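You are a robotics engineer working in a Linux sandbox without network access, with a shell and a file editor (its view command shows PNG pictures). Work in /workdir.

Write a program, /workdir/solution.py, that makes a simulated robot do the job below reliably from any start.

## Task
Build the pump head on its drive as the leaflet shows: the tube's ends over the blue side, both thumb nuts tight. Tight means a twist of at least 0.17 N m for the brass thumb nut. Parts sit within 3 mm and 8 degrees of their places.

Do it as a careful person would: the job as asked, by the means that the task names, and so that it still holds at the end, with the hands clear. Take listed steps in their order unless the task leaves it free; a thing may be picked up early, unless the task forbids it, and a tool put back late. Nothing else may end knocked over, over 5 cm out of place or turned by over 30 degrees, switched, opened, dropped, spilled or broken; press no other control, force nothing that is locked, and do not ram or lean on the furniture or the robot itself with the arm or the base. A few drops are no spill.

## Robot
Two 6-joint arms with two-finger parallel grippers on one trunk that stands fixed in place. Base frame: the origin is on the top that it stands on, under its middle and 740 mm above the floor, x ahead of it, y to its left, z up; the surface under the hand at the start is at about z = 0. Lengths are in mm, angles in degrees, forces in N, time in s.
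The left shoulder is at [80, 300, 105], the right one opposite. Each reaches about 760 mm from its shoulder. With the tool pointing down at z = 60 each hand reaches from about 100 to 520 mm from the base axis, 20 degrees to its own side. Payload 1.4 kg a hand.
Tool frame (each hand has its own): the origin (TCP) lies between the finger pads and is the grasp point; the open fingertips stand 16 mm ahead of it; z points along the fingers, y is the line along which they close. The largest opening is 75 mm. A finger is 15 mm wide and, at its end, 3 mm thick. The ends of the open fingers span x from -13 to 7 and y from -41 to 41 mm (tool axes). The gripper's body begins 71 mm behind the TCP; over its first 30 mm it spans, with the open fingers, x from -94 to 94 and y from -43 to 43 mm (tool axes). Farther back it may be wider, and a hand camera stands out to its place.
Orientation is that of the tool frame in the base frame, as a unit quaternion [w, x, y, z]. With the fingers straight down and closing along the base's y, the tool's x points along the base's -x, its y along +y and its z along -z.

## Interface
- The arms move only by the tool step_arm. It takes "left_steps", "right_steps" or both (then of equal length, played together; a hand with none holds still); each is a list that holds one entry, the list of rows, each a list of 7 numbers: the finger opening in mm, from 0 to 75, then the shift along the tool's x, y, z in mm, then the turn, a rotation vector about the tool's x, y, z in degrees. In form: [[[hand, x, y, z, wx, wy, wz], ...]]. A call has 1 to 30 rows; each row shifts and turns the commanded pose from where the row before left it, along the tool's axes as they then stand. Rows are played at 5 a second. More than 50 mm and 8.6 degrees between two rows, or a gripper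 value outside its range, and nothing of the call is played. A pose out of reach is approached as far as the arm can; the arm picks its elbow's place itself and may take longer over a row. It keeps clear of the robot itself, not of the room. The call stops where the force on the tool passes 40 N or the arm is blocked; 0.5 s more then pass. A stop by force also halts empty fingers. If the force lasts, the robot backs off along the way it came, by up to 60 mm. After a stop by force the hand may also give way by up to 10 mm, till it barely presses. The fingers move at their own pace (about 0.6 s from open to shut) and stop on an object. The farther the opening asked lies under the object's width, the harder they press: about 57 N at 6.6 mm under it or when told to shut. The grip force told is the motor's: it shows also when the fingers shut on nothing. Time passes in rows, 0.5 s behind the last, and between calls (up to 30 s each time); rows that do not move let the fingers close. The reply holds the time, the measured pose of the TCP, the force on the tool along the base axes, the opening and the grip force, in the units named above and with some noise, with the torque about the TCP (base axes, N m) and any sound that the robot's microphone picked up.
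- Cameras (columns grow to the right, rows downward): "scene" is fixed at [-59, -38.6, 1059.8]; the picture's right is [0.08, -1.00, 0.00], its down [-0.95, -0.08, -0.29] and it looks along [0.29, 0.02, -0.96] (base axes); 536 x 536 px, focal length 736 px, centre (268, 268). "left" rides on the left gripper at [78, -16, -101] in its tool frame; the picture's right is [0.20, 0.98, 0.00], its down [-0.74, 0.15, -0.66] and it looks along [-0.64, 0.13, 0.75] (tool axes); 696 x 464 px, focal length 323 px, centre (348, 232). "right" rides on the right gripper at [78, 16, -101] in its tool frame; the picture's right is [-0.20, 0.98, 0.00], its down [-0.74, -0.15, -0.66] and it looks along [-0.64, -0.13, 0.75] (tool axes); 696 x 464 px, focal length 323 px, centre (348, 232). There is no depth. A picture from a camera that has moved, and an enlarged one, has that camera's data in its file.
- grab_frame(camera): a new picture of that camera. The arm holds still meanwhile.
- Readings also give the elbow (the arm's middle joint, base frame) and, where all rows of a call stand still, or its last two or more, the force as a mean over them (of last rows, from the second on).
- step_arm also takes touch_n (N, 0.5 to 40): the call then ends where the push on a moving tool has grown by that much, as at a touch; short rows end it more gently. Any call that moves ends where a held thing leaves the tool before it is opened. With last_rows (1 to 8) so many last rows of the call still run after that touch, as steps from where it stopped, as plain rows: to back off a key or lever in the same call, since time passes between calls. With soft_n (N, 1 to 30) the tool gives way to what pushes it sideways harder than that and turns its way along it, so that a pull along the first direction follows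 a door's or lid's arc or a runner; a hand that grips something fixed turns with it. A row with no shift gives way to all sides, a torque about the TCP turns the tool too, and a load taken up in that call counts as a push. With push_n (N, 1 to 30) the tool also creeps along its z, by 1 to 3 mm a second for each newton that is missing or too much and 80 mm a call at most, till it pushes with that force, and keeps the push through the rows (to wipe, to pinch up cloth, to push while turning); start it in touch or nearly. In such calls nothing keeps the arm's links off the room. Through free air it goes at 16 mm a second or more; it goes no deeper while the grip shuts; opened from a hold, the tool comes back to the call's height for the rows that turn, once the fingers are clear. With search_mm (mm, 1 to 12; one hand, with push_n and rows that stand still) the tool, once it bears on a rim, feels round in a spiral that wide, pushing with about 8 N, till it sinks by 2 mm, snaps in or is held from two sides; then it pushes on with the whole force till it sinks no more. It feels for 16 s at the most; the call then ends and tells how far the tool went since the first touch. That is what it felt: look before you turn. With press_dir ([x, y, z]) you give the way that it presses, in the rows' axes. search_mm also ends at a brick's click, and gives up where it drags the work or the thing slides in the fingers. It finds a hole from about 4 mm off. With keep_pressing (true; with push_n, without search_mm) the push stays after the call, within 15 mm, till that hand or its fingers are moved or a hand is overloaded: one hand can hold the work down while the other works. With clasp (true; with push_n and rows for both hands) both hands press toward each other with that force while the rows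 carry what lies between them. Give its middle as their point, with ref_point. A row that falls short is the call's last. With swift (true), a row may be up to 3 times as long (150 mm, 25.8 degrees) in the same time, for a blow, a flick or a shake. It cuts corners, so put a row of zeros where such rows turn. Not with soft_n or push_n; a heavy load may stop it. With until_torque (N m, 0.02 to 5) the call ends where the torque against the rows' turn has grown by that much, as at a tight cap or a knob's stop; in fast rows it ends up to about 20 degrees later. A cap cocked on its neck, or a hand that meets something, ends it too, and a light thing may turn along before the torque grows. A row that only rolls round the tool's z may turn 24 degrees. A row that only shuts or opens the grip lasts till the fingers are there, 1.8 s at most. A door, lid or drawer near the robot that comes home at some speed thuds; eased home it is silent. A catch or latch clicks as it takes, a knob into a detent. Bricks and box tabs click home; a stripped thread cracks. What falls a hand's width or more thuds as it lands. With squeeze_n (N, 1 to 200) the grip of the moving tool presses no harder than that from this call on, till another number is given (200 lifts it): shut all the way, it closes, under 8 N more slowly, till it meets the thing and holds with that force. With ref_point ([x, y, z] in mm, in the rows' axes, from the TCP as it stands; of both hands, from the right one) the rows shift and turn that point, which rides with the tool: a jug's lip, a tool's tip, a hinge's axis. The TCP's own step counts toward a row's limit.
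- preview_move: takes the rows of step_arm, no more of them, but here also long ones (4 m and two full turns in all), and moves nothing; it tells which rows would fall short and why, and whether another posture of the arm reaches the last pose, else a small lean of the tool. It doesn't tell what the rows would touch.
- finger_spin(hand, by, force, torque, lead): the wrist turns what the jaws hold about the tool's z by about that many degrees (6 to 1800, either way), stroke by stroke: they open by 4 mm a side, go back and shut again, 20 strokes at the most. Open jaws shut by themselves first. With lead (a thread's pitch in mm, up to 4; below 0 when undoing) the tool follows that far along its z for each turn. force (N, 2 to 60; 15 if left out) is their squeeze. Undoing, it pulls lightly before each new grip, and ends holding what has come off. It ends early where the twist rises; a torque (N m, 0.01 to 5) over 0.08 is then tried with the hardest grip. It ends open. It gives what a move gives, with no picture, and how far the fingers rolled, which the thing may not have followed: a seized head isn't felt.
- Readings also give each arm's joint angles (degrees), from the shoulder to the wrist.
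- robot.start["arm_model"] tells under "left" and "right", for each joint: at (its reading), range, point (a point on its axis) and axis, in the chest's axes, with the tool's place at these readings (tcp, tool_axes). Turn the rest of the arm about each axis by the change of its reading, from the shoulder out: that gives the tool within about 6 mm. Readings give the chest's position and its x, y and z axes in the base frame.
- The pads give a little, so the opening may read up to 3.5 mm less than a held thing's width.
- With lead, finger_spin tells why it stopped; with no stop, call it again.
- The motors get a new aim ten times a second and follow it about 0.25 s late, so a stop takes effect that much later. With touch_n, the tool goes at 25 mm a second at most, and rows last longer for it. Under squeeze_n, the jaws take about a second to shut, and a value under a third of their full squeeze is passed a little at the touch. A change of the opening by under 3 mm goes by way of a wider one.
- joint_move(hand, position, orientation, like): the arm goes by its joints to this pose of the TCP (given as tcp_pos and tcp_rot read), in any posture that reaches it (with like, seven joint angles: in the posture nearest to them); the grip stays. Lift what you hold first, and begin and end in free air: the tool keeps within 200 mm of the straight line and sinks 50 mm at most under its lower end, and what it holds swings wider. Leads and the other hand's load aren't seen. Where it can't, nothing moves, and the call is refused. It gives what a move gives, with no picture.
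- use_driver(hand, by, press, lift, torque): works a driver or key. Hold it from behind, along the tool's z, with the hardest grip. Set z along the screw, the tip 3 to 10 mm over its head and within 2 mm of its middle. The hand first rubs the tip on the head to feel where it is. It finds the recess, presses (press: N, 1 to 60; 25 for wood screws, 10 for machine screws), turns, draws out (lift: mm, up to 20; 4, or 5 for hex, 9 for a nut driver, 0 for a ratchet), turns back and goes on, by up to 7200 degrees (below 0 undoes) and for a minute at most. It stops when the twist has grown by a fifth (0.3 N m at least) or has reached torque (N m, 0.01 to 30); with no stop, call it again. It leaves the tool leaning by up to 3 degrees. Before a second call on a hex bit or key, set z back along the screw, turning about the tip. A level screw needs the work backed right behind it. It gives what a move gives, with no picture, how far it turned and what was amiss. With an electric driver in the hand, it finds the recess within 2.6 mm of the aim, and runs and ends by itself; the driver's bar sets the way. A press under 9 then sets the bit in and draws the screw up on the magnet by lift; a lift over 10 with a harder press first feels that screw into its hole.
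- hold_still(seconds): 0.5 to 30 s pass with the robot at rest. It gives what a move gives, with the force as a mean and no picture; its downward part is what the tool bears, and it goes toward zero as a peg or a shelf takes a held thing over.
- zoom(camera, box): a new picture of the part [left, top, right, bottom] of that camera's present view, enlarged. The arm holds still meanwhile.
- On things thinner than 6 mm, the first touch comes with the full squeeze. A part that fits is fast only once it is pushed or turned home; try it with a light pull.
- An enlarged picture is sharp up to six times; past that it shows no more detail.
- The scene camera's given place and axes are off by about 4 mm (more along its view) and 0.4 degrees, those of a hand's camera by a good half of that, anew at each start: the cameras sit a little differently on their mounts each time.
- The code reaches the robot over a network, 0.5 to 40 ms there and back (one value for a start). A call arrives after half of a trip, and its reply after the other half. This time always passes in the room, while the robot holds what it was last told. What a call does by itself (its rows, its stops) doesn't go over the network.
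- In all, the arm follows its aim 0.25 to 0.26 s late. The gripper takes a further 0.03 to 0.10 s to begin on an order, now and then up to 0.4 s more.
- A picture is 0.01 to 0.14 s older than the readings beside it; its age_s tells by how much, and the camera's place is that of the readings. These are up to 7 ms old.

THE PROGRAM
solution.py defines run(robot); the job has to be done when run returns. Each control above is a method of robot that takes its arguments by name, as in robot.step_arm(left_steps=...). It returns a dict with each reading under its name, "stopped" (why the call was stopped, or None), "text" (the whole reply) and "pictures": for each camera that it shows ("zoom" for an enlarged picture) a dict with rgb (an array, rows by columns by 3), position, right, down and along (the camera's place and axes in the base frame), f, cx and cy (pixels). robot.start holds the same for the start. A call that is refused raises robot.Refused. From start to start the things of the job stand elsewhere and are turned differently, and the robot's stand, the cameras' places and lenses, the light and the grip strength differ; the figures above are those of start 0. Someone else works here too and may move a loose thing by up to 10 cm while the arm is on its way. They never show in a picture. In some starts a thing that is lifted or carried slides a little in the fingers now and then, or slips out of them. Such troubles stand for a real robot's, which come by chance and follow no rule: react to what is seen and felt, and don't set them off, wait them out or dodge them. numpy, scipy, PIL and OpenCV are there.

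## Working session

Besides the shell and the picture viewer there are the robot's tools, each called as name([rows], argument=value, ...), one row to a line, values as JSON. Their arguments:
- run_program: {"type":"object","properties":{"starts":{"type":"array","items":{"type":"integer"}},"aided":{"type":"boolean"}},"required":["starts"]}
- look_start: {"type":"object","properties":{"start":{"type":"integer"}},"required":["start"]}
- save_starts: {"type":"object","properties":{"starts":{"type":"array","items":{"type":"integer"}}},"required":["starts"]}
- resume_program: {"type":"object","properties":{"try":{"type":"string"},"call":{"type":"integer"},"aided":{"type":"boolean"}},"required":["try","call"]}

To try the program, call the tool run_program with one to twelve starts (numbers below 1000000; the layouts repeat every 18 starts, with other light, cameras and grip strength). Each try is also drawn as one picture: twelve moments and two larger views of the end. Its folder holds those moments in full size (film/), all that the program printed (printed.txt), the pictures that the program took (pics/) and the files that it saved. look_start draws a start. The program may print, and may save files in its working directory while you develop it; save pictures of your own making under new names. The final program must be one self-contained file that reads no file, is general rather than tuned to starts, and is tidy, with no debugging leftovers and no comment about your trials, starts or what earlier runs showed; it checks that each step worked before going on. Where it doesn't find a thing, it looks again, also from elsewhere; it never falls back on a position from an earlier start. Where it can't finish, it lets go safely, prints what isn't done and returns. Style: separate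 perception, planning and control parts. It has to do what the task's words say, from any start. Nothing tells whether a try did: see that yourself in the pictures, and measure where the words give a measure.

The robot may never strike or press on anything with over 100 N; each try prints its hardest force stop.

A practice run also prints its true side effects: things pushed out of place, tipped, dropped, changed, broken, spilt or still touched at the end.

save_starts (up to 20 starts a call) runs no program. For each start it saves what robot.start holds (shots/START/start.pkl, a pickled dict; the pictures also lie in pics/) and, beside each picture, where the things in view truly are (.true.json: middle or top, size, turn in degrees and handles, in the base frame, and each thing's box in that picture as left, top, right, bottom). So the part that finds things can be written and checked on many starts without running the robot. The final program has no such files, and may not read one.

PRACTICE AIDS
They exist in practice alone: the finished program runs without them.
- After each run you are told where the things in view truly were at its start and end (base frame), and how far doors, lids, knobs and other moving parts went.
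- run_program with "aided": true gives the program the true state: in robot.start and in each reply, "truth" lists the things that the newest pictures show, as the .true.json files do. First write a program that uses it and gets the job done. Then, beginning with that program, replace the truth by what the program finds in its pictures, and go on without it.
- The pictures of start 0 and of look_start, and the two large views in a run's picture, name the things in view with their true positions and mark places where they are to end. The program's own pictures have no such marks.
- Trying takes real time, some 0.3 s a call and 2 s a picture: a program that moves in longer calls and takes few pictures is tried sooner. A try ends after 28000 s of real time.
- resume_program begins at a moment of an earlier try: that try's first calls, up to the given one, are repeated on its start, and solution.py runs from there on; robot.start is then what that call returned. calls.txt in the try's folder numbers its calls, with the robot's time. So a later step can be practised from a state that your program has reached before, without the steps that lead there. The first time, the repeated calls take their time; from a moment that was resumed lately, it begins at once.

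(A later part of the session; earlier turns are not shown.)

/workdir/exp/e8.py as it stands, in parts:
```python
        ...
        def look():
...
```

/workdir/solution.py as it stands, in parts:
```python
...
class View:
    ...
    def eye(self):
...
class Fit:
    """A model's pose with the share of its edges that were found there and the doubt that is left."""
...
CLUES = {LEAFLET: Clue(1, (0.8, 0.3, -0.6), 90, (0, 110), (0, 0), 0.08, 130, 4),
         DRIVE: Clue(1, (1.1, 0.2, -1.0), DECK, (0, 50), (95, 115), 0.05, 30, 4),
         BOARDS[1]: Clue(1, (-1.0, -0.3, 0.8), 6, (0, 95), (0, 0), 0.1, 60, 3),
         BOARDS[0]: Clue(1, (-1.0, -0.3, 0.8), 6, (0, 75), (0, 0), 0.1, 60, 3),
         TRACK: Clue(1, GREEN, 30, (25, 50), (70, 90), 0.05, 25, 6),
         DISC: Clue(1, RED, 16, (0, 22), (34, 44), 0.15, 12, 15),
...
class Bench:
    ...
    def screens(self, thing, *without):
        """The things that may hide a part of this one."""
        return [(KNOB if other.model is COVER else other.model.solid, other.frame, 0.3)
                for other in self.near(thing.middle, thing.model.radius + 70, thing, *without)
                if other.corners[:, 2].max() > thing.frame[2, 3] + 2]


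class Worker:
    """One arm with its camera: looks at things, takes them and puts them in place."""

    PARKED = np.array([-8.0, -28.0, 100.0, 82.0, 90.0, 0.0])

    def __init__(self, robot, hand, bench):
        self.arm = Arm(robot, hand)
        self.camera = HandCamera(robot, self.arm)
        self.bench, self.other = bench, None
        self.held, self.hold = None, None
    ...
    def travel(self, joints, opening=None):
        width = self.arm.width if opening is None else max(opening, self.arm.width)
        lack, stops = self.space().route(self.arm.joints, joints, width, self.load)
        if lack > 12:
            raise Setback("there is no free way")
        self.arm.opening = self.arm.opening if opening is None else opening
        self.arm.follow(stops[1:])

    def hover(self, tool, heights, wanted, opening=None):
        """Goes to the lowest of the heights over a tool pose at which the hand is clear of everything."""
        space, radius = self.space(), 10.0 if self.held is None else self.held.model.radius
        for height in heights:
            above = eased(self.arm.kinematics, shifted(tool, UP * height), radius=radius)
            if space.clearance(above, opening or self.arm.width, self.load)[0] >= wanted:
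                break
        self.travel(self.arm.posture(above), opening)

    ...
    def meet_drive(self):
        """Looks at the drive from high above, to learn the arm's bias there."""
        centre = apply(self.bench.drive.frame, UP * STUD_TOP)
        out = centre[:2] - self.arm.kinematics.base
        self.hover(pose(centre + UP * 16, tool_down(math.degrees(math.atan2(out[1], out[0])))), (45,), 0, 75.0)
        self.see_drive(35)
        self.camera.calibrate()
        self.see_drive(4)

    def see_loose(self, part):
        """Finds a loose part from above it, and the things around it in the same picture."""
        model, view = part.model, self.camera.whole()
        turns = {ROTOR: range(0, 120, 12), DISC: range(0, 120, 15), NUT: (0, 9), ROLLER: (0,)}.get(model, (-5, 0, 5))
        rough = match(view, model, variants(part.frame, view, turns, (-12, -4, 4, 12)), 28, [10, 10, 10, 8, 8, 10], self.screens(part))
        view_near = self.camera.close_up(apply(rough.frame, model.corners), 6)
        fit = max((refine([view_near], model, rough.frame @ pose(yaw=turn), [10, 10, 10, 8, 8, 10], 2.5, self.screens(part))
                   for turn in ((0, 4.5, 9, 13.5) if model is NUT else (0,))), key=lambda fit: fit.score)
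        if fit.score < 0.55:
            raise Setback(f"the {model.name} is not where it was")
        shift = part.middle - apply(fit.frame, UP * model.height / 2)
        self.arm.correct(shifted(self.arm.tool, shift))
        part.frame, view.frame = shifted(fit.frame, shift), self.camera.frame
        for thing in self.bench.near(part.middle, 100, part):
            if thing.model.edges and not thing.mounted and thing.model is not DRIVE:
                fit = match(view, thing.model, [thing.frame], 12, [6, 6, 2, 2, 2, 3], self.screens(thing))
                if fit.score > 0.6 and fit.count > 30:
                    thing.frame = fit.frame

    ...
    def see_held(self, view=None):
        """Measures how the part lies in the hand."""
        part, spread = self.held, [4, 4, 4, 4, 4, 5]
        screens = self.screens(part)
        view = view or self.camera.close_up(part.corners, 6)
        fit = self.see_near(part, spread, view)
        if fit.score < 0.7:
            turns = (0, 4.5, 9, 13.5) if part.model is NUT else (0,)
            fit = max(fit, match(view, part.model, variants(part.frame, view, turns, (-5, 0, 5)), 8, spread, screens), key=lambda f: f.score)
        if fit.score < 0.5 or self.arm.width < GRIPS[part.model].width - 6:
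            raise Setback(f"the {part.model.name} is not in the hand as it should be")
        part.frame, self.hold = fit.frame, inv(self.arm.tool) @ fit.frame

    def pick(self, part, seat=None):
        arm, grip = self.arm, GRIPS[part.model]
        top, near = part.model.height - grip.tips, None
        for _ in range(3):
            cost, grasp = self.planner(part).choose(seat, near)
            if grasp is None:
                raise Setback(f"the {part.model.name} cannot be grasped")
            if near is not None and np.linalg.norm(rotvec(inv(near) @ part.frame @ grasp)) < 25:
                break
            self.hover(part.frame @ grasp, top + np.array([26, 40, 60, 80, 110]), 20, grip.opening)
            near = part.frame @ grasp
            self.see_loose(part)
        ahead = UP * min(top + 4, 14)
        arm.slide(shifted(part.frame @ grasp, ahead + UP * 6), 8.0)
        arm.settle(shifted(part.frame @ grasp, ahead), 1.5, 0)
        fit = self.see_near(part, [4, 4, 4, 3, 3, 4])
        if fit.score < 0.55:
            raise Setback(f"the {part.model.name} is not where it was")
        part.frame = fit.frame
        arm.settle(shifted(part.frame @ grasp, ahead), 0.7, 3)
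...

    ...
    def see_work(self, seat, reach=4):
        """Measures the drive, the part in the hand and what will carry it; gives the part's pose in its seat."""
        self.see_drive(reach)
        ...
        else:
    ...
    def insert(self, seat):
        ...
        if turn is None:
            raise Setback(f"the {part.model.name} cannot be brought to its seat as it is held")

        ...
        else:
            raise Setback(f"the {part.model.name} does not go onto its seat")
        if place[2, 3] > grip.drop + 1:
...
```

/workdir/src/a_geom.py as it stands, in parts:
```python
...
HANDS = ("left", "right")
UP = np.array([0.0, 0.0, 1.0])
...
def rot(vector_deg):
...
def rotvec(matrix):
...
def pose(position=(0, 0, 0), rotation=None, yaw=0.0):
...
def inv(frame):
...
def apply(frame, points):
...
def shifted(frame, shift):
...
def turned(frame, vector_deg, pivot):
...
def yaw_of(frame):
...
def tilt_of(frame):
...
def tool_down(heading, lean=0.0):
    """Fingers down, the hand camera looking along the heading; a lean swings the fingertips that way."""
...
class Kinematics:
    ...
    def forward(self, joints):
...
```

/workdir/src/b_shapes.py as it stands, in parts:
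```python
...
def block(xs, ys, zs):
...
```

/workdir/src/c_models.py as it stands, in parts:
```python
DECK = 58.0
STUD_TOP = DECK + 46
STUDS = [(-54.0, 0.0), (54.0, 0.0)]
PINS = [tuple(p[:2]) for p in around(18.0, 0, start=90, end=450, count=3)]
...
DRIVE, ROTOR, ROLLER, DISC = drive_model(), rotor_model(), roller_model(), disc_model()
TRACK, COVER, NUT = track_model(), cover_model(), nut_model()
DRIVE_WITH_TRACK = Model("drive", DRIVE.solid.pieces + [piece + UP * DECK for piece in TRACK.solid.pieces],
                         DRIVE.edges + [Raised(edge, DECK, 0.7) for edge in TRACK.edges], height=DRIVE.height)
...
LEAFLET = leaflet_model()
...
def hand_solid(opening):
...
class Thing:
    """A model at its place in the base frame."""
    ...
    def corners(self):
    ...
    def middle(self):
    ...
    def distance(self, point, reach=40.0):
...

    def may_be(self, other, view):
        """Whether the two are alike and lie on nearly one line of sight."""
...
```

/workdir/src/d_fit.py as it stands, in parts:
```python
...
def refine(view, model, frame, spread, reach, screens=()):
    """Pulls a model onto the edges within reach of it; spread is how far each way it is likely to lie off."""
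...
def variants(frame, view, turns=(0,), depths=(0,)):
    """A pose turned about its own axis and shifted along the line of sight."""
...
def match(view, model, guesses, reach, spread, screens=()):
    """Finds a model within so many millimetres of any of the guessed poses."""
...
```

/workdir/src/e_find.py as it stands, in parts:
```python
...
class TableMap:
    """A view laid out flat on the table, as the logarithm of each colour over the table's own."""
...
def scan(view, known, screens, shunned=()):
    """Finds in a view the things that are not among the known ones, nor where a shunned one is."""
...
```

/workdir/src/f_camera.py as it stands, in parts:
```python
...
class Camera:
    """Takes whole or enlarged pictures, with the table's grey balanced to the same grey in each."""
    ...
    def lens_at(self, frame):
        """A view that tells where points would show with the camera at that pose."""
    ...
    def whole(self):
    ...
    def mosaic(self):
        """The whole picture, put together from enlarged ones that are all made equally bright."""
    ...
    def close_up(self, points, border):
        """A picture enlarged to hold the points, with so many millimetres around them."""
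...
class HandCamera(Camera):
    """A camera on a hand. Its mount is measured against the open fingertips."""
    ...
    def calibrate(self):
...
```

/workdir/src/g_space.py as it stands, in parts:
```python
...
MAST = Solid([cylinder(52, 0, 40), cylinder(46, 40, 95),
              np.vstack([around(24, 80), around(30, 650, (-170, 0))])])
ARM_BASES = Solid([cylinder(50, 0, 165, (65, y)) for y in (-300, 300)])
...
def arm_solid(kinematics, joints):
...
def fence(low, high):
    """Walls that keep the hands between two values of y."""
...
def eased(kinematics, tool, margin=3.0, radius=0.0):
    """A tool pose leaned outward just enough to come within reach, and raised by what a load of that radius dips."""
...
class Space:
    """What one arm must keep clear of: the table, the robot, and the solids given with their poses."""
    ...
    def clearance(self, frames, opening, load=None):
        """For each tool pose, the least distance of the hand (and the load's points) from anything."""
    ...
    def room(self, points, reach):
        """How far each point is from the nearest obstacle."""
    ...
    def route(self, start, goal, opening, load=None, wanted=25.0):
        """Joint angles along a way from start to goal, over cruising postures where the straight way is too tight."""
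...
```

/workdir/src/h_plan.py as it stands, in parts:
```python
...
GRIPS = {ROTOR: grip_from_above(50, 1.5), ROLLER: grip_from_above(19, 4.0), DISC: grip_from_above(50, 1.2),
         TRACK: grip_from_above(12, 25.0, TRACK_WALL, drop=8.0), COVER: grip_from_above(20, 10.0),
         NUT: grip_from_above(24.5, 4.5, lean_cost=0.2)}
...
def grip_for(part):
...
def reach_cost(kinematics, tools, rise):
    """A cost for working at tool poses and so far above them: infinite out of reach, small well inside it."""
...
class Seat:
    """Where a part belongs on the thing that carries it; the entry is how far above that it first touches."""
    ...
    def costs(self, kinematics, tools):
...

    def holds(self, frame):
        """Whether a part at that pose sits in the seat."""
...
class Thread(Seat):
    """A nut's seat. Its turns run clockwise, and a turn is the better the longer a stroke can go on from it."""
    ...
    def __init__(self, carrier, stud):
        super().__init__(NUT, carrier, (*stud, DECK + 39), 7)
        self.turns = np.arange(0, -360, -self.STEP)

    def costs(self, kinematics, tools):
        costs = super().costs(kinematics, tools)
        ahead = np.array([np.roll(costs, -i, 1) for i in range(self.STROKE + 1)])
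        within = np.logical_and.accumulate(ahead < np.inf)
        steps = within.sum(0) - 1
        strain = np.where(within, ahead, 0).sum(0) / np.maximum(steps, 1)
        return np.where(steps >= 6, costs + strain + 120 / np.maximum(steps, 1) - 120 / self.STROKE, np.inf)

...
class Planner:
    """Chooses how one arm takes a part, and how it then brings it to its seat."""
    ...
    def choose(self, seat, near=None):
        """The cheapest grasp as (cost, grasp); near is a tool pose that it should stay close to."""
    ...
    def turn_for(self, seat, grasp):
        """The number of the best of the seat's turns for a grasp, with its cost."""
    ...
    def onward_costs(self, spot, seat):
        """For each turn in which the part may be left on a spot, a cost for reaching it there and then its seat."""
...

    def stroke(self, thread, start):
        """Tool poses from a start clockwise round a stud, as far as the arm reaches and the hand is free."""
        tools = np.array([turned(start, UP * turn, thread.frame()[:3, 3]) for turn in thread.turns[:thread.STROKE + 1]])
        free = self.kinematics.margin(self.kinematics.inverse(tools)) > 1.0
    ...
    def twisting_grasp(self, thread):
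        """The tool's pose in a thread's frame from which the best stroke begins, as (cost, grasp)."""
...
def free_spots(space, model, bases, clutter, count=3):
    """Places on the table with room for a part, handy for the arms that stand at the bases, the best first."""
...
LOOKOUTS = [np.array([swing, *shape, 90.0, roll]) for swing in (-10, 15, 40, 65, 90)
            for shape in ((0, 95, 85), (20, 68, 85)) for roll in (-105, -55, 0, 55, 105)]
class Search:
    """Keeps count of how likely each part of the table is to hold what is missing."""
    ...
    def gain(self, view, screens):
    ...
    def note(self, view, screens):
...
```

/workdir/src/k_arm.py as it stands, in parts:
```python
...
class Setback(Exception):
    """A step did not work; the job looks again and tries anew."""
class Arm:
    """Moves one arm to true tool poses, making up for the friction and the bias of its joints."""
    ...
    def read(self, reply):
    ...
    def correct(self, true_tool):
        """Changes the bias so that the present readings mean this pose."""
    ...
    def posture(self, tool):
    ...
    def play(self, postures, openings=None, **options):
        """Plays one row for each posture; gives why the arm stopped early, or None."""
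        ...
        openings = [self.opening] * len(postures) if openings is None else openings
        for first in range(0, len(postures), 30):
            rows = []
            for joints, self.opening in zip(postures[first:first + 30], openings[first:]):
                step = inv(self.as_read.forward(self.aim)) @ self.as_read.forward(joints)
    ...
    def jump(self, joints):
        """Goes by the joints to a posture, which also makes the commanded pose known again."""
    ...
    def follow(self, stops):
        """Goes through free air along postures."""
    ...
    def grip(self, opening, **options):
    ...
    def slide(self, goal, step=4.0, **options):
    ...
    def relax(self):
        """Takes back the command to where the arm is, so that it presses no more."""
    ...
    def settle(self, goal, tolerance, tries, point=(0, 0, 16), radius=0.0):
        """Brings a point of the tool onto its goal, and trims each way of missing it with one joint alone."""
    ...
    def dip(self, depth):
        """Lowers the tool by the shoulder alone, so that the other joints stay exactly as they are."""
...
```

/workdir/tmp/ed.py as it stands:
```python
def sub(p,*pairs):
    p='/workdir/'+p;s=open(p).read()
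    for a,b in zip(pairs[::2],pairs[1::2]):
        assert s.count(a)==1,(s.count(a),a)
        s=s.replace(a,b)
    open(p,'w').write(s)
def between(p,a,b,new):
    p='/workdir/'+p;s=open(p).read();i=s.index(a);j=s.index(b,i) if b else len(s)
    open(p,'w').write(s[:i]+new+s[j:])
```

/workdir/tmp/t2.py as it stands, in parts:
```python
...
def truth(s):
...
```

```bash
cd /workdir && cat > src/m_worker.py <<'E'


# ---------------------------------------------------------------- control: an arm with its camera

class Bench:
    """What is known to be on the table, and what has gone missing."""

    def __init__(self):
        self.things, self.lost, self.not_there = [], [], []
        self.span = (-440, 440)

    def all(self, model):
        return [thing for thing in self.things if thing.model is model]

    def loose(self, model):
        return [thing for thing in self.all(model) if not thing.mounted]

    @property
    def drive(self):
        return self.all(DRIVE)[0]

    @property
    def shunned(self):
        """Things that were seen from afar more than once, but were not there on a close look."""
        return [thing for thing in self.not_there
                if sum(other.model is thing.model and other.distance(thing.middle) < 15 for other in self.not_there) > 1]

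    def add(self, thing):
        earlier = [old for old in self.lost if old.model is thing.model]
        if earlier:
            self.lost.remove(earlier[0])
            self.move(earlier[0], thing.frame)
        self.things.append(earlier[0] if earlier else thing)
        ys = thing.corners[:, 1]
        self.span = min(self.span[0], int(ys.min()) - 180), max(self.span[1], int(ys.max()) + 180)

    def move(self, thing, frame):
        """Gives a thing a new pose; the drive stands level on the table and takes along what is mounted."""
        if thing.model is DRIVE:
            frame = pose(frame[:3, 3] * [1, 1, 0], yaw=yaw_of(frame))
            for rider in self.things:
                rider.frame = frame @ inv(thing.frame) @ rider.frame if rider.mounted else rider.frame
        thing.frame = frame

    def lose(self, thing):
        thing.mounted = False
        self.things.remove(thing)
        self.lost.append(thing)
        self.not_there.append(Thing(thing.model, thing.frame))
        return Setback(f"the {thing.model.name} is not where it was")

    def near(self, point, distance, *without):
        return [thing for thing in self.things if thing not in without and thing.distance(point, distance) < distance]

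    def screens(self, thing, *without):
        """The things that may hide a part of this one."""
        return [other.screen for other in self.near(thing.middle, thing.model.radius + 70, thing, *without)
                if other.corners[:, 2].max() > thing.frame[2, 3] + 2 and not other.repeats(thing)]


class Worker:
    """One arm with its camera: looks at things, takes them and puts them in place."""

    PARKED = np.array([-8.0, -28.0, 100.0, 82.0, 90.0, 0.0])
    AROUND_NUT, TIGHT = 45.0, 0.27

    def __init__(self, robot, hand, bench):
        self.arm = Arm(robot, hand)
        self.camera = HandCamera(robot, self.arm)
        self.bench, self.other = bench, None
        self.held, self.hold, self.grip = None, None, None
        self.drive_bias = None

    # -- moving about

    def space(self, *without, other_at=None):
        obstacles = [(thing.model.solid, thing.frame) for thing in self.bench.things if thing not in (self.held, *without)]
        other = arm_solid(self.other.arm.kinematics, self.other.arm.joints if other_at is None else other_at)
        return Space(self.arm.kinematics, obstacles + [(other, np.eye(4)), (fence(*self.bench.span), np.eye(4))])

    def planner(self, part, *without):
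        space = self.space(part, *without, other_at=self.PARKED)
        return Planner(space, self.camera.mount[:3, 3], part, self.grip if part is self.held else grip_for(part))

    @property
    def load(self):
        return None if self.held is None else apply(self.hold, self.held.model.cloud)

    @property
    def load_radius(self):
        return 0.0 if self.held is None else self.held.model.radius

    def travel(self, joints, opening=None):
        width = self.arm.width if opening is None else max(opening, self.arm.width)
        lack, stops = self.space().route(self.arm.joints, joints, width, self.load)
        if lack > 12:
            raise Setback("there is no free way")
        self.arm.opening = self.arm.opening if opening is None else opening
        self.arm.follow(stops[1:])

    def hover(self, tool, heights, wanted, opening=None):
        """Goes to the lowest of the heights over a tool pose at which the hand is clear of everything."""
        space = self.space()
        for height in heights:
            above = eased(self.arm.kinematics, shifted(tool, UP * height), radius=self.load_radius)
            if space.clearance(above, opening or self.arm.width, self.load)[0] >= wanted:
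                break
        self.travel(self.arm.posture(above), opening)

    def park(self):
        if np.abs(self.arm.joints - self.PARKED).max() > 5:
            self.travel(self.PARKED)

    def rise(self, height):
        self.arm.slide(eased(self.arm.kinematics, shifted(self.arm.tool, UP * height), radius=self.load_radius), 8.0)

    # -- looking

    def screens(self, thing, *without):
        if self.held is not None:
            self.held.frame = self.arm.tool @ self.hold
        return [self.arm.screen] + self.bench.screens(thing, *without)

    def see_drive(self, reach):
        """Corrects the arm by where its camera sees the drive, unless the drive has plainly been moved."""
        drive, track = self.bench.drive, [thing for thing in self.bench.all(TRACK) if thing.mounted]
        model, screens, spread = DRIVE_WITH_TRACK if track else DRIVE, self.screens(drive, *track), [10, 10, 10, 5, 5, 5]
        view = self.camera.close_up(apply(drive.frame, block((-75, 75), (-60, 60), (DECK, STUD_TOP))), reach)
        fit = refine(view, model, drive.frame, spread, 3.0, screens) if reach <= 4 else Fit(drive.frame)
        if fit.score < 0.7:
            guesses = variants(drive.frame, view, (-4, 0, 4), (-14, -7, 0, 7, 14))
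            fit = max(fit, match(view, model, guesses, max(reach, 12), spread, screens))
        if fit.score < 0.5:
            if reach < 45:
                return self.see_drive(45)
            raise self.bench.lose(drive)
        if np.linalg.norm((fit.frame - drive.frame)[:2, 3]) > (35 if self.drive_bias is None else 22):
            self.bench.move(drive, fit.frame)
        self.arm.correct(drive.frame @ inv(fit.frame) @ self.arm.tool)
        self.drive_bias = self.arm.kinematics.bias

    def meet_drive(self):
        """Looks at the drive from high above, to learn the arm's bias there."""
        centre = apply(self.bench.drive.frame, UP * STUD_TOP)
        out = centre[:2] - self.arm.kinematics.base
        self.hover(pose(centre + UP * 16, tool_down(math.degrees(math.atan2(out[1], out[0])))), (45,), 0, 75.0)
        self.camera.calibrate()
        self.see_drive(35)
        self.see_drive(4)

    def see_near(self, thing, spread, reach=0.0, view=None):
        """Fits a thing where it should be, and if that fails, anywhere within reach."""
        view, screens = view or self.camera.close_up(thing.corners, 6 + reach / 2), self.screens(thing)
        guesses = variants(thing.frame, view, (-9, -4.5, 0, 4.5) if thing.model is NUT else (0,))
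        fit = max(refine(view, thing.model, guess, spread, 2.5, screens) for guess in guesses)
        if reach and fit.score < 0.72:
            guesses = [frame for guess in guesses for frame in variants(guess, view, depths=(-5, 0, 5))]
            fit = max(fit, match(view, thing.model, guesses, reach, spread, screens))
        return fit

    def see_loose(self, part):
        """Finds a loose part from above it, and the things around it in the same picture."""
        model, view, spread = part.model, self.camera.whole(), [10, 10, 10, 8, 8, 10]
        turns = {ROTOR: range(0, 120, 12), DISC: range(0, 120, 15), NUT: (0, 9), ROLLER: (0,)}.get(model, (-6, 0, 6))
        rough = match(view, model, variants(part.frame, view, turns, (-12, -4, 4, 12)), 32, spread, self.screens(part))
        known, part.frame = part.frame, rough.frame
        fit = self.see_near(part, spread, 4)
        part.frame = known
        if fit.score < 0.6:
            raise self.bench.lose(part)
        shift = UP * np.clip(part.middle[2] - apply(fit.frame, UP * model.height / 2)[2], -10, 10)
        self.arm.correct(shifted(self.arm.tool, shift))
        part.frame, view.frame = shifted(fit.frame, shift), self.camera.frame
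        for thing in self.bench.near(part.middle, 100, part):
            if thing.repeats(part):
                self.bench.lose(thing)
            elif not thing.mounted and thing.model is not DRIVE:
                fit = match(view, thing.model, variants(thing.frame, view, (-3, 0, 3)), 20, [6, 6, 3, 2, 2, 3], self.screens(thing))
                if fit.score > 0.65 and fit.share > 0.3:
                    thing.frame = fit.frame

    def see_held(self, view=None):
        """Measures how the part lies in the hand."""
        part = self.held
        part.frame = self.arm.tool @ self.hold
        fit = self.see_near(part, [4, 4, 4, 4, 4, 5], 8, view) if self.holding else Fit(part.frame)
        if fit.score < 0.5:
            raise Setback(f"the {part.model.name} is not in the hand as it should be")
        part.frame, self.hold = fit.frame, inv(self.arm.tool) @ fit.frame

    def see_work(self, seat, reach=4):
        """Measures the drive, the part in the hand and what will carry it; gives the part's pose in its seat."""
        self.see_drive(reach)
        carrier, view = seat.carrier, None
        if carrier.model is ROTOR:
            view = self.camera.close_up(np.vstack([self.held.corners, carrier.corners]), 4)
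        self.see_held(view)
        if carrier.model is ROTOR:
            fit = self.see_near(carrier, [0.5, 0.5, 0.1, 0.1, 0.1, 3], view=view)
            carrier.frame = fit.frame if fit.score > 0.5 else carrier.frame
        return inv(seat.frame()) @ self.held.frame

    def see_mounted(self, part):
        self.see_drive(4)
        fit = self.see_near(part, [2, 2, 3, 3, 3, 5], 8)
        if fit.score < 0.5:
            raise self.bench.lose(part)
        part.frame = fit.frame

    # -- taking and leaving

    @property
    def holding(self):
        return self.held is not None and self.arm.width > self.grip.width - 6

    def pick(self, part, seat):
        arm, near = self.arm, None
        self.grip = grip_for(part)
        for _ in range(3):
            grasp = self.planner(part).choose(seat, near)[1]
            if grasp is None:
                raise Setback(f"the {part.model.name} cannot be grasped")
            top = part.corners[:, 2].max() - apply(part.frame @ grasp, [0, 0, 16])[2]
            if near is not None and np.linalg.norm(rotvec(inv(near) @ part.frame @ grasp)) < 25:
                break
            near = part.frame @ grasp
            self.hover(near, top + np.array([26, 40, 60, 80, 110]), 20, self.grip.opening)
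            self.see_loose(part)
        ahead = UP * min(top + 4, 14)
        arm.slide(eased(arm.kinematics, shifted(part.frame @ grasp, UP * (top + 8)), 0.0), 8.0)
        arm.settle(shifted(part.frame @ grasp, ahead), 1.5, 0)
        fit = self.see_near(part, [4, 4, 4, 3, 3, 4], 6)
        if fit.score < 0.55:
            raise self.bench.lose(part)
        part.frame = fit.frame
        arm.settle(shifted(part.frame @ grasp, ahead), 0.7, 3)
        arm.slide(part.frame @ grasp)
        arm.grip(0.0, squeeze_n=200)
        self.held, self.hold = part, inv(grasp)
        self.rise(30)
        self.see_held()

    def release(self):
        arm, part = self.arm, self.held
        part.frame = arm.tool @ self.hold
        arm.relax()
        arm.grip(self.grip.let_go)
        self.held = None
        self.rise(max(part.corners[:, 2].max() - apply(arm.tool, [0, 0, 16])[2], 0) + 25)

    def put_down(self, spot):
        arm, part, grasp = self.arm, self.held, inv(self.hold)
        turn, cost = self.planner(part).turn_for(spot, grasp)
        if cost == np.inf:
            raise Setback(f"the {part.model.name} cannot be put down as it is held")
        tool = spot.tools(grasp[None])[0, turn]
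        self.hover(tool, (30, 45, 65), 20)
        arm.slide(eased(arm.kinematics, shifted(tool, UP * 12), 0.0, self.load_radius), 8.0)
        arm.slide(shifted(tool, UP * -5), 3.0)
        self.release()
        part.frame = pose(spot.frame()[:3, 3], yaw=spot.turns[turn])

    def get_clear(self):
        """Stops pressing and rises; a part that has left the hand counts as lost."""
        arm = self.arm
        arm.relax()
        if not self.holding:
            if self.held is not None:
                self.held.frame = arm.tool @ self.hold
                self.bench.lose(self.held)
            self.held = None
            arm.grip(min(arm.width + 10, 75.0) if arm.opening == 0 else arm.opening)
        if np.abs(arm.joints - self.PARKED).max() > 5:
            self.rise(np.clip(STUD_TOP + 40 - arm.tool[2, 3], 0, 60))

    # -- building

    def enter(self, seat):
        """Brings the held part over its seat and a little way onto it; gives the part's pose once home."""
        arm, part = self.arm, self.held
        arm.kinematics.bias = self.drive_bias
        turn, cost = self.planner(part).turn_for(seat, inv(self.hold))
        if cost == np.inf:
            raise Setback(f"the {part.model.name} cannot be brought to its seat as it is held")

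        def tool_at(height):
            return shifted(seat.frame(seat.turns[turn]), UP * height) @ inv(self.hold)

        def line_up(tolerance, tries):
            arm.settle(tool_at(seat.entry + 4), tolerance, tries, self.hold[:3, 3], part.model.radius * (part.model.period > 20))

        self.hover(tool_at(STUD_TOP - seat.frame()[2, 3]), (20, 35), 15)
        self.see_work(seat, 15)
        arm.slide(eased(arm.kinematics, tool_at(seat.entry + 10), 0.0, part.model.radius), 8.0)
        for _ in range(5):
            line_up(0.8, 2)
            self.see_work(seat)
            line_up(0.35, 6)
            arm.dip(apply(inv(seat.frame()) @ arm.tool, self.hold[:3, 3])[2] - seat.entry + 7)
            if seat.entered(self.see_work(seat)):
                return seat.frame(seat.turns[turn])
            self.rise(6)
        raise Setback(f"the {part.model.name} does not go onto its seat")

    def insert(self, seat):
        part, home = self.held, self.enter(seat)
        if part.frame[2, 3] - home[2, 3] > self.grip.drop + 1:
            self.arm.slide(shifted(home, UP * (self.grip.drop - 1.5)) @ inv(self.hold), 3.0)
        self.release()
        part.frame, part.mounted = home, True
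        self.see_mounted(part)
        if not seat.holds(part.frame):
            part.mounted = False
            raise Setback(f"the {part.model.name} does not sit right")

    def twist(self, tools, squeeze, torque):
        """Turns a nut through the tool poses, lets go and turns back; tells whether the torque ended the stroke."""
        arm = self.arm
        rows = [arm.posture(tool) + arm.lag for tool in tools]
        arm.grip(0.0, squeeze_n=squeeze)
        stopped = arm.play(rows[1:] + rows[-1:], until_torque=torque)
        reached = np.argmin([np.abs(row - arm.joints).max() for row in rows])
        arm.relax()
        arm.grip(self.AROUND_NUT)
        self.held = None
        arm.follow(rows[reached::-1])
        return stopped

    def start_nut(self, thread):
        """Sets the held nut on its stud and gives it a first turn."""
        nut = self.held
        self.enter(thread)
        nut.mounted = True
        self.twist(self.planner(nut).stroke(thread, self.arm.kinematics.forward(self.arm.aim - self.arm.lag)), 35, 0.15)
        self.rise(25)

    def tighten(self, nut, thread):
        """Runs a nut down stroke by stroke, then turns it with the hardest grip till the twist stops it twice."""
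        arm, planner = self.arm, self.planner(nut)
        grasp = planner.twisting_grasp(thread)[1]

        def start():
            return shifted(thread.frame(), UP * np.clip(nut.frame[2, 3] - thread.frame()[2, 3], -1, 6)) @ grasp

        arm.kinematics.bias = self.drive_bias
        self.hover(start(), (30, 45), 12, self.AROUND_NUT)
        self.see_drive(10)
        arm.slide(start(), 5.0)
        stops, turned_by = 0, 0.0
        for count in itertools.count():
            if count % 3 == 0 or stops:
                arm.settle(start(), 1.0, 1)
                self.see_mounted(nut)
                if not thread.centres(nut.frame):
                    nut.mounted = False
                    raise Setback("a nut is not on its stud")
            arm.settle(start(), 1.0, 1)
            tools = planner.stroke(thread, start(), 2.5 if stops else thread.STEP)
            stopped = self.twist(tools, *((200, self.TIGHT) if stops else (35, 0.15)))
            stops = stops + 1 if stopped else 0
            turned_by += thread.STEP * len(tools)
            if stops == 3 or turned_by > 4500:
                break
        self.see_mounted(nut)
        self.rise(30)
        if stops < 3 or not thread.holds(nut.frame):
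            raise Setback("a nut does not come tight")
E
cat > src/z_job.py <<'E'


# ---------------------------------------------------------------- control: the job

class Job:
    """Builds the pump head in the leaflet's order, and tries each step anew after a setback."""

    ATTEMPTS, LOOKS, DETOUR = 7, 16, 8.0

    def __init__(self, robot):
        self.bench = Bench()
        self.scene = Camera(robot, "scene")
        self.workers = left, right = [Worker(robot, hand, self.bench) for hand in HANDS]
        left.other, right.other = right, left

    # -- finding things

    def screens(self, worker=None, joints=None):
        """The robot as the scene camera sees it, or as a worker's camera does from a posture."""
        screens = [(MAST, np.eye(4), 0.0), (ARM_BASES, np.eye(4), 0.0)]
        screens += [(arm_solid(w.arm.kinematics, w.arm.joints), np.eye(4), -15.0) for w in self.workers if w is not worker]
        return screens + ([(hand_solid(75), worker.arm.kinematics.forward(joints), 2.0)] if worker else [])

    def lookouts(self):
        """Each way of looking at the table, as a worker (none for the scene camera), a posture and a view."""
        yield None, None, self.scene.lens
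        for worker in self.workers:
            space = worker.space(other_at=worker.PARKED)
            for joints in LOOKOUTS:
                tool = worker.arm.kinematics.forward(joints)
                if space.clearance(tool, 75)[0] > 25:
                    yield worker, joints, worker.camera.lens_at(tool @ worker.camera.mount)

    def search(self, models, looks):
        """Looks over the table, each time from where most is left to see, till all things of these kinds are known."""
        search = Search([thing.middle for thing in self.bench.lost if thing.model in models])
        for _ in range(looks):
            if all(len(self.bench.all(model)) >= count for model, count in models.items()):
                return
            things = [thing.screen for thing in self.bench.things if thing.model in (DRIVE, LEAFLET)]
            worker, joints, _ = max(self.lookouts(), key=lambda way: search.gain(way[2], self.screens(*way[:2]) + things))
            if worker:
                worker.other.park()
                worker.travel(joints, 75.0)
                if not worker.camera.mount_score:
                    worker.camera.calibrate()
            view, screens = (worker.camera if worker else self.scene).mosaic(), self.screens(worker, worker and worker.arm.joints)
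            for thing in scan(view, self.bench.things, screens, self.bench.shunned):
                self.bench.add(thing)
            search.note(view, screens + things)

    def find(self, model):
        """The loose things of a kind, looked for if none is known."""
        if not self.bench.loose(model):
            self.search({model: len(self.bench.all(model)) + 1}, self.LOOKS)
        if not self.bench.loose(model):
            raise Setback(f"no {model.name} can be found")
        return self.bench.loose(model)

    # -- choosing

    def spots(self, part, workers):
        clutter = TableMap(self.scene.whole(), self.screens() + [part.screen]).clutter()
        space = workers[0].space(part, other_at=Worker.PARKED)
        return free_spots(space, part.model, [worker.arm.kinematics.base for worker in workers], clutter)

    def detours(self, part, seat):
        """Ways of bringing a part to its seat by a free spot, as (cost, worker, part, spot)."""
        for taker, builder in itertools.product(self.workers, repeat=2):
            if reach_cost(taker.arm.kinematics, part.frame @ grip_for(part).grasps, 15).min() == np.inf:
                continue
            if seat.costs(builder.arm.kinematics, seat.tools(GRIPS[part.model].grasps)).min() == np.inf:
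                continue
            for spot in self.spots(part, (taker, builder)):
                onward = builder.planner(Thing(part.model, spot.frame()), part).onward_costs(spot, seat)
                spot.turns = spot.turns[onward < onward.min() + 1.0]
                cost, grasp = taker.planner(part).choose(spot) if len(spot.turns) else (np.inf, None)
                if grasp is not None:
                    turn = spot.turns[taker.planner(part).turn_for(spot, grasp)[0]]
                    cost += builder.planner(Thing(part.model, spot.frame(turn)), part).choose(seat)[0]
                    yield cost + self.DETOUR, taker, part, spot

    def plan(self, seat):
        """The cheapest next move toward filling a seat, as a worker, a part and where it is to go."""
        parts = self.find(seat.model)
        plans = [(worker.planner(part).choose(seat)[0], worker, part, seat)
                 for part in parts if not part.lying for worker in self.workers]
        if min(map(first, plans), default=np.inf) > 2 * self.DETOUR:
            plans += [plan for part in parts for plan in self.detours(part, seat)]
        cost, *plan = min(plans, key=first, default=[np.inf])
        if cost == np.inf:
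            raise Setback(f"the {seat.model.name} is out of reach")
        return plan

    # -- doing

    def call(self, worker):
        worker.other.park()
        if worker.drive_bias is None:
            worker.meet_drive()
        worker.arm.kinematics.bias = worker.drive_bias

    def fetch(self, seat):
        """Gets a part for the seat into a hand that can put it there; gives that worker."""
        for _ in range(4):
            worker, part, place = self.plan(seat)
            self.call(worker)
            worker.pick(part, place)
            if place is seat:
                return worker
            worker.put_down(place)
        raise Setback(f"the {seat.model.name} cannot be brought to its seat")

    def mount(self, seat):
        self.fetch(seat).insert(seat)

    def fasten(self, thread):
        nuts = [nut for nut in self.bench.all(NUT) if nut.mounted and thread.centres(nut.frame)]
        if not nuts:
            worker = self.fetch(thread)
            nuts = [worker.held]
            worker.start_nut(thread)
        worker = min(self.workers, key=lambda worker: worker.planner(nuts[0]).twisting_grasp(thread)[0])
        self.call(worker)
        worker.tighten(nuts[0], thread)

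    def recover(self):
        """Frees the hands after a setback."""
        for worker in self.workers:
            worker.get_clear()
        for worker in self.workers:
            if worker.held is not None:
                grasp, planner = inv(worker.hold), worker.planner(worker.held)
                worker.put_down(min(self.spots(worker.held, [worker]), key=lambda spot: planner.turn_for(spot, grasp)[1]))

    def steps(self):
        """The leaflet's steps, each as a name, an action and a seat."""
        drive = self.bench.drive
        yield "rotor", self.mount, Seat(ROTOR, drive, (0, 0, DECK), 8)
        rotor = self.bench.all(ROTOR)[0]
        for pin in PINS:
            yield "rollers", self.mount, Seat(ROLLER, rotor, (*pin, 8), 23)
        yield "disc", self.mount, Seat(DISC, rotor, (0, 0, 24), 7)
        yield "track", self.mount, Seat(TRACK, drive, (0, 0, DECK), 46)
        yield "cover", self.mount, Seat(COVER, drive, (0, 0, DECK + 34), 12)
        for stud in STUDS:
            yield "nuts", self.fasten, Thread(drive, stud)

    def insist(self, action, *arguments):
        """Does an action, and after a setback frees the hands and does it again."""
        for attempt in range(self.ATTEMPTS):
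            try:
                if attempt:
                    self.recover()
                    self.find(DRIVE)
                return action(*arguments)
            except Setback as setback:
                trouble = setback
        raise trouble

    def survey(self):
        for worker in self.workers:
            worker.arm.jump(worker.PARKED)
        self.search({LEAFLET: 1, **{model: clue.count for model, clue in CLUES.items()}}, 7)
        self.find(DRIVE)

    def withdraw(self):
        for worker in self.workers:
            worker.park()

    def run(self):
        name = "survey"
        try:
            self.insist(self.survey)
            for name, action, seat in self.steps():
                self.insist(action, seat)
        except Setback as setback:
            print(f"Not done: {name} and all after it, because {setback}.")
            self.recover()
        self.insist(self.withdraw)


def run(robot):
    Job(robot).run()
E
cat > tmp/t.py <<'E'
exec(open('/workdir/tmp/ed.py').read())
sub('src/c_models.py','    def may_be(','''    def repeats(self, other):
        """Whether the two are of one kind and take up the same room."""
        return self.model is other.model and np.linalg.norm(self.middle - other.middle) < 1.5 * self.model.radius

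    def may_be(''')
sub('src/h_plan.py','''    def holds(self, frame):''','''    def entered(self, place):
        """Whether a part that is so placed in the seat's frame has got past the first touch."""
        return place[2, 3] < self.entry - 2.5

    def holds(self, frame):''','''        self.turns = np.arange(0, -360, -self.STEP)
''','''        self.turns = np.arange(0, -360, -self.STEP)

    def entered(self, place):
        return place[2, 3] < self.entry - 0.8 and np.hypot(*place[:2, 3]) < 1.3

    def centres(self, frame):
        place = inv(self.frame()) @ frame
        return np.hypot(*place[:2, 3]) < 3 and place[2, 3] < self.entry + 2 and tilt_of(place) < 12
''','def stroke(self, thread, start):','def stroke(self, thread, start, step=Thread.STEP):',
'turned(start, UP * turn, thread.frame()[:3, 3]) for turn in thread.turns[:thread.STROKE + 1]]','turned(start, UP * -step * i, thread.frame()[:3, 3]) for i in range(thread.STROKE + 1)]')
sub('src/k_arm.py','for first in range(0, len(postures), 30):','for start in range(0, len(postures), 30):','postures[first:first + 30], openings[first:]','postures[start:start + 30], openings[start:]')
E
python3 tmp/t.py
cat > tmp/t5.py <<'E'
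# dry run of the planner on true layouts
__name__='x'
exec(open('/workdir/tmp/t2.py').read())
class Fake:
    def __init__(s,n): s.start=pickle.load(open(f'/workdir/shots/{n}/start.pkl','rb'))
    def grab_frame(s,camera): return s.start
def dry(n):
    J=Job(Fake(n));out=[];t0=time.time()
    for t in truth(n): J.bench.add(t)
    if len(J.bench.all(NUT))<2: J.bench.add(Thing(NUT,pose([150,-150,0])))
    if len(J.bench.all(ROLLER))<3: J.bench.add(Thing(ROLLER,pose([170,150,0])))
    if n==14:
        t=[t for t in J.bench.all(ROLLER) if t.middle[0]>400][0];t.frame=pose(t.middle*[1,1,0],yaw=170)@pose([-8,0,9.5],rot([0,90,0]))
    for w in J.workers: w.arm.joints=w.PARKED
    J.spots=lambda part,workers:free_spots(workers[0].space(part,other_at=Worker.PARKED),part.model,[w.arm.kinematics.base for w in workers],[])
    for name,act,seat in J.steps():
        for _ in range(3):
            try: w,p,place=J.plan(seat)
            except Setback as e: out.append(f'FAIL {e}');p=J.bench.loose(seat.model)[0];p.frame=seat.frame();p.mounted=True;break
            c,g=w.planner(p).choose(place);k=w.planner(p).turn_for(place,g)[0]
            lean=math.degrees(math.atan2(-g[2,0],-g[2,2]))
            s=f"{name[:3]}{w.arm.hand[0].upper()}{c:.0f}"+(f"/{lean:.0f}" if abs(lean)>12 else '')
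            p.frame=place.frame(place.turns[k])
            if place is seat:
                p.mounted=True
                if name=='nuts':
                    w2=min(J.workers,key=lambda w:w.planner(p).twisting_grasp(seat)[0]);c,g2=w2.planner(p).twisting_grasp(seat)
                    s+=f"[{len(w.planner(p).stroke(seat,p.frame@g))} {w2.arm.hand[0]}{len(w2.planner(p).stroke(seat,seat.frame()@g2))}/{tilt_of(g2)-180:.0f}]"
                out.append(s);break
            out.append(s+f">({p.frame[0,3]:.0f},{p.frame[1,3]:.0f})")
    return f"{n} {time.time()-t0:.0f}s "+' '.join(out)
import multiprocessing as mp
if len(sys.argv)>1:
  import __main__;__main__.dry=dry;dry.__module__='__main__'
  with mp.get_context('fork').Pool(2) as p:
    for r in p.imap(dry,map(int,sys.argv[1:])): print(r,flush=True)
E
export OMP_NUM_THREADS=1 OPENBLAS_NUM_THREADS=1; timeout 570 python3 tmp/t5.py $(seq 0 17)
```

```text
0 3s rotL7 rolL3 rolR4/15 rolR5 disL4 traL4/15 covR1 nutL3[21 l21/0] nutR6/15[21 l21/0]
1 3s rotL4 rolR2 rolL6 rolL5 disL5 traR3 covR1 nutR4[21 l21/-0] nutR3[21 r21/0]
2 4s rotL4 rolL4 rolL3 rolL7 disL4 traL5 covL4 nutR2>(95,-60) nutL4[21 l21/-5] nutR15/30[13 l21/0]
3 2s rotL7 rolL3 rolL4 rolL6 disL4 traR4/15 covL1 nutR11/30[16 l21/0] nutR7/15[21 l21/-5]
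4 3s rotR5 rolL4 rolR7 rolR11 disR5 traR3 covR0 nutR3[21 r21/0] nutR3[21 r21/-0]
5 2s rotL5 rolR3 rolL3 rolR5/15 disL4 traR5 covR2/15 nutR5[21 l21/-5] nutR10/25[17 l21/-0]
6 3s rotL5 rolL5 rolL5 rolL3 disL4 traR4 covR2 nutL2[21 l21/0] nutL2[21 l21/0]
7 3s rotL5 rolL5 rolL5 rolL2 disL5 traL5/30 covR0>(140,75) covL0 nutL3[21 l21/0] nutL4[21 l21/0]
8 3s rotR6 rolL4/15 rolL5/20 rolR7/30 disR5 traR3 covR1 nutR3[21 r21/0] nutR3[21 r21/-0]
9 3s rotL5 rolL3 rolL3 rolR4 disL5 traR3 covR1 nutR3[21 r21/0] nutR3[21 r21/0]
10 2s rotL6 rolR5/25 rolL6/15 rolL9 disL5 traL0>(140,-45) traL5/20 covR3/30 nutL6/15[21 l21/-15] nutL10/25[17 l18/-25]
11 4s rotL20 rolL3 rolR3 rolL8 disL4 traR4 covR1 nutR4[21 r21/-5] nutR3[21 l21/0]
12 3s rotL19 rolR4/15 rolL5 rolL5 disL5 traR0>(95,-90) traL4/15 covL2 nutL5[21 l21/-10] nutR14/30[12 l18/-20]
13 2s rotL4 rolL3 rolL3 rolL12 disL4 traL4 covL2/20 nutL3[21 l21/0] nutL3[21 l21/0]
14 3s rotR5 rolR4 rolL5/20 rolL3/-55>(110,0) rolR6 disR5 traR3 covR0 nutR4[21 r21/-5] nutR3[21 r21/-0]
15 3s rotL6 rolL4 rolR3 rolL8 disL5 traR4 covR1 nutR2[21 r21/0] nutL3[21 l21/0]
16 3s rotR5 rolR4 rolR5 rolL2>(260,-30) rolR5 disR5 traR3 covR0 nutR2[21 r21/0] nutR5[21 r21/-5]
17 3s rotR9 rolR3 rolR6 rolR7 disR5 traR3 covR0 nutR3[21 r21/0] nutR3[21 r21/0]
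```

```bash
cd /workdir && ls && cat mk.sh && wc -l src/*.py exp/*.py
```

```text
exp
mk.sh
pics
runs
shots
solution.py
src
start0
tmp
#!/bin/bash
# usage: mk.sh [experiment files]  -> solution.py
cd /workdir
if [ $# -eq 0 ]; then cat src/*.py > solution.py; else cat src/*.py exp/common.py "$@" > solution.py; fi
python3 -c "import ast;ast.parse(open('solution.py').read())"
   142 src/a_geom.py
   168 src/b_shapes.py
   169 src/c_models.py
   223 src/d_fit.py
   150 src/e_find.py
    88 src/f_camera.py
   119 src/g_space.py
   236 src/h_plan.py
   155 src/k_arm.py
   367 src/m_worker.py
   184 src/z_job.py
    18 exp/common.py
    45 exp/e1.py
    16 exp/e2.py
    55 exp/e3.py
    28 exp/e4.py
    20 exp/e5.py
    21 exp/e6.py
    58 exp/e7.py
    26 exp/e8.py
    21 exp/e9.py
    13 exp/resumed.py
    61 exp/trace.py
  2383 total
```

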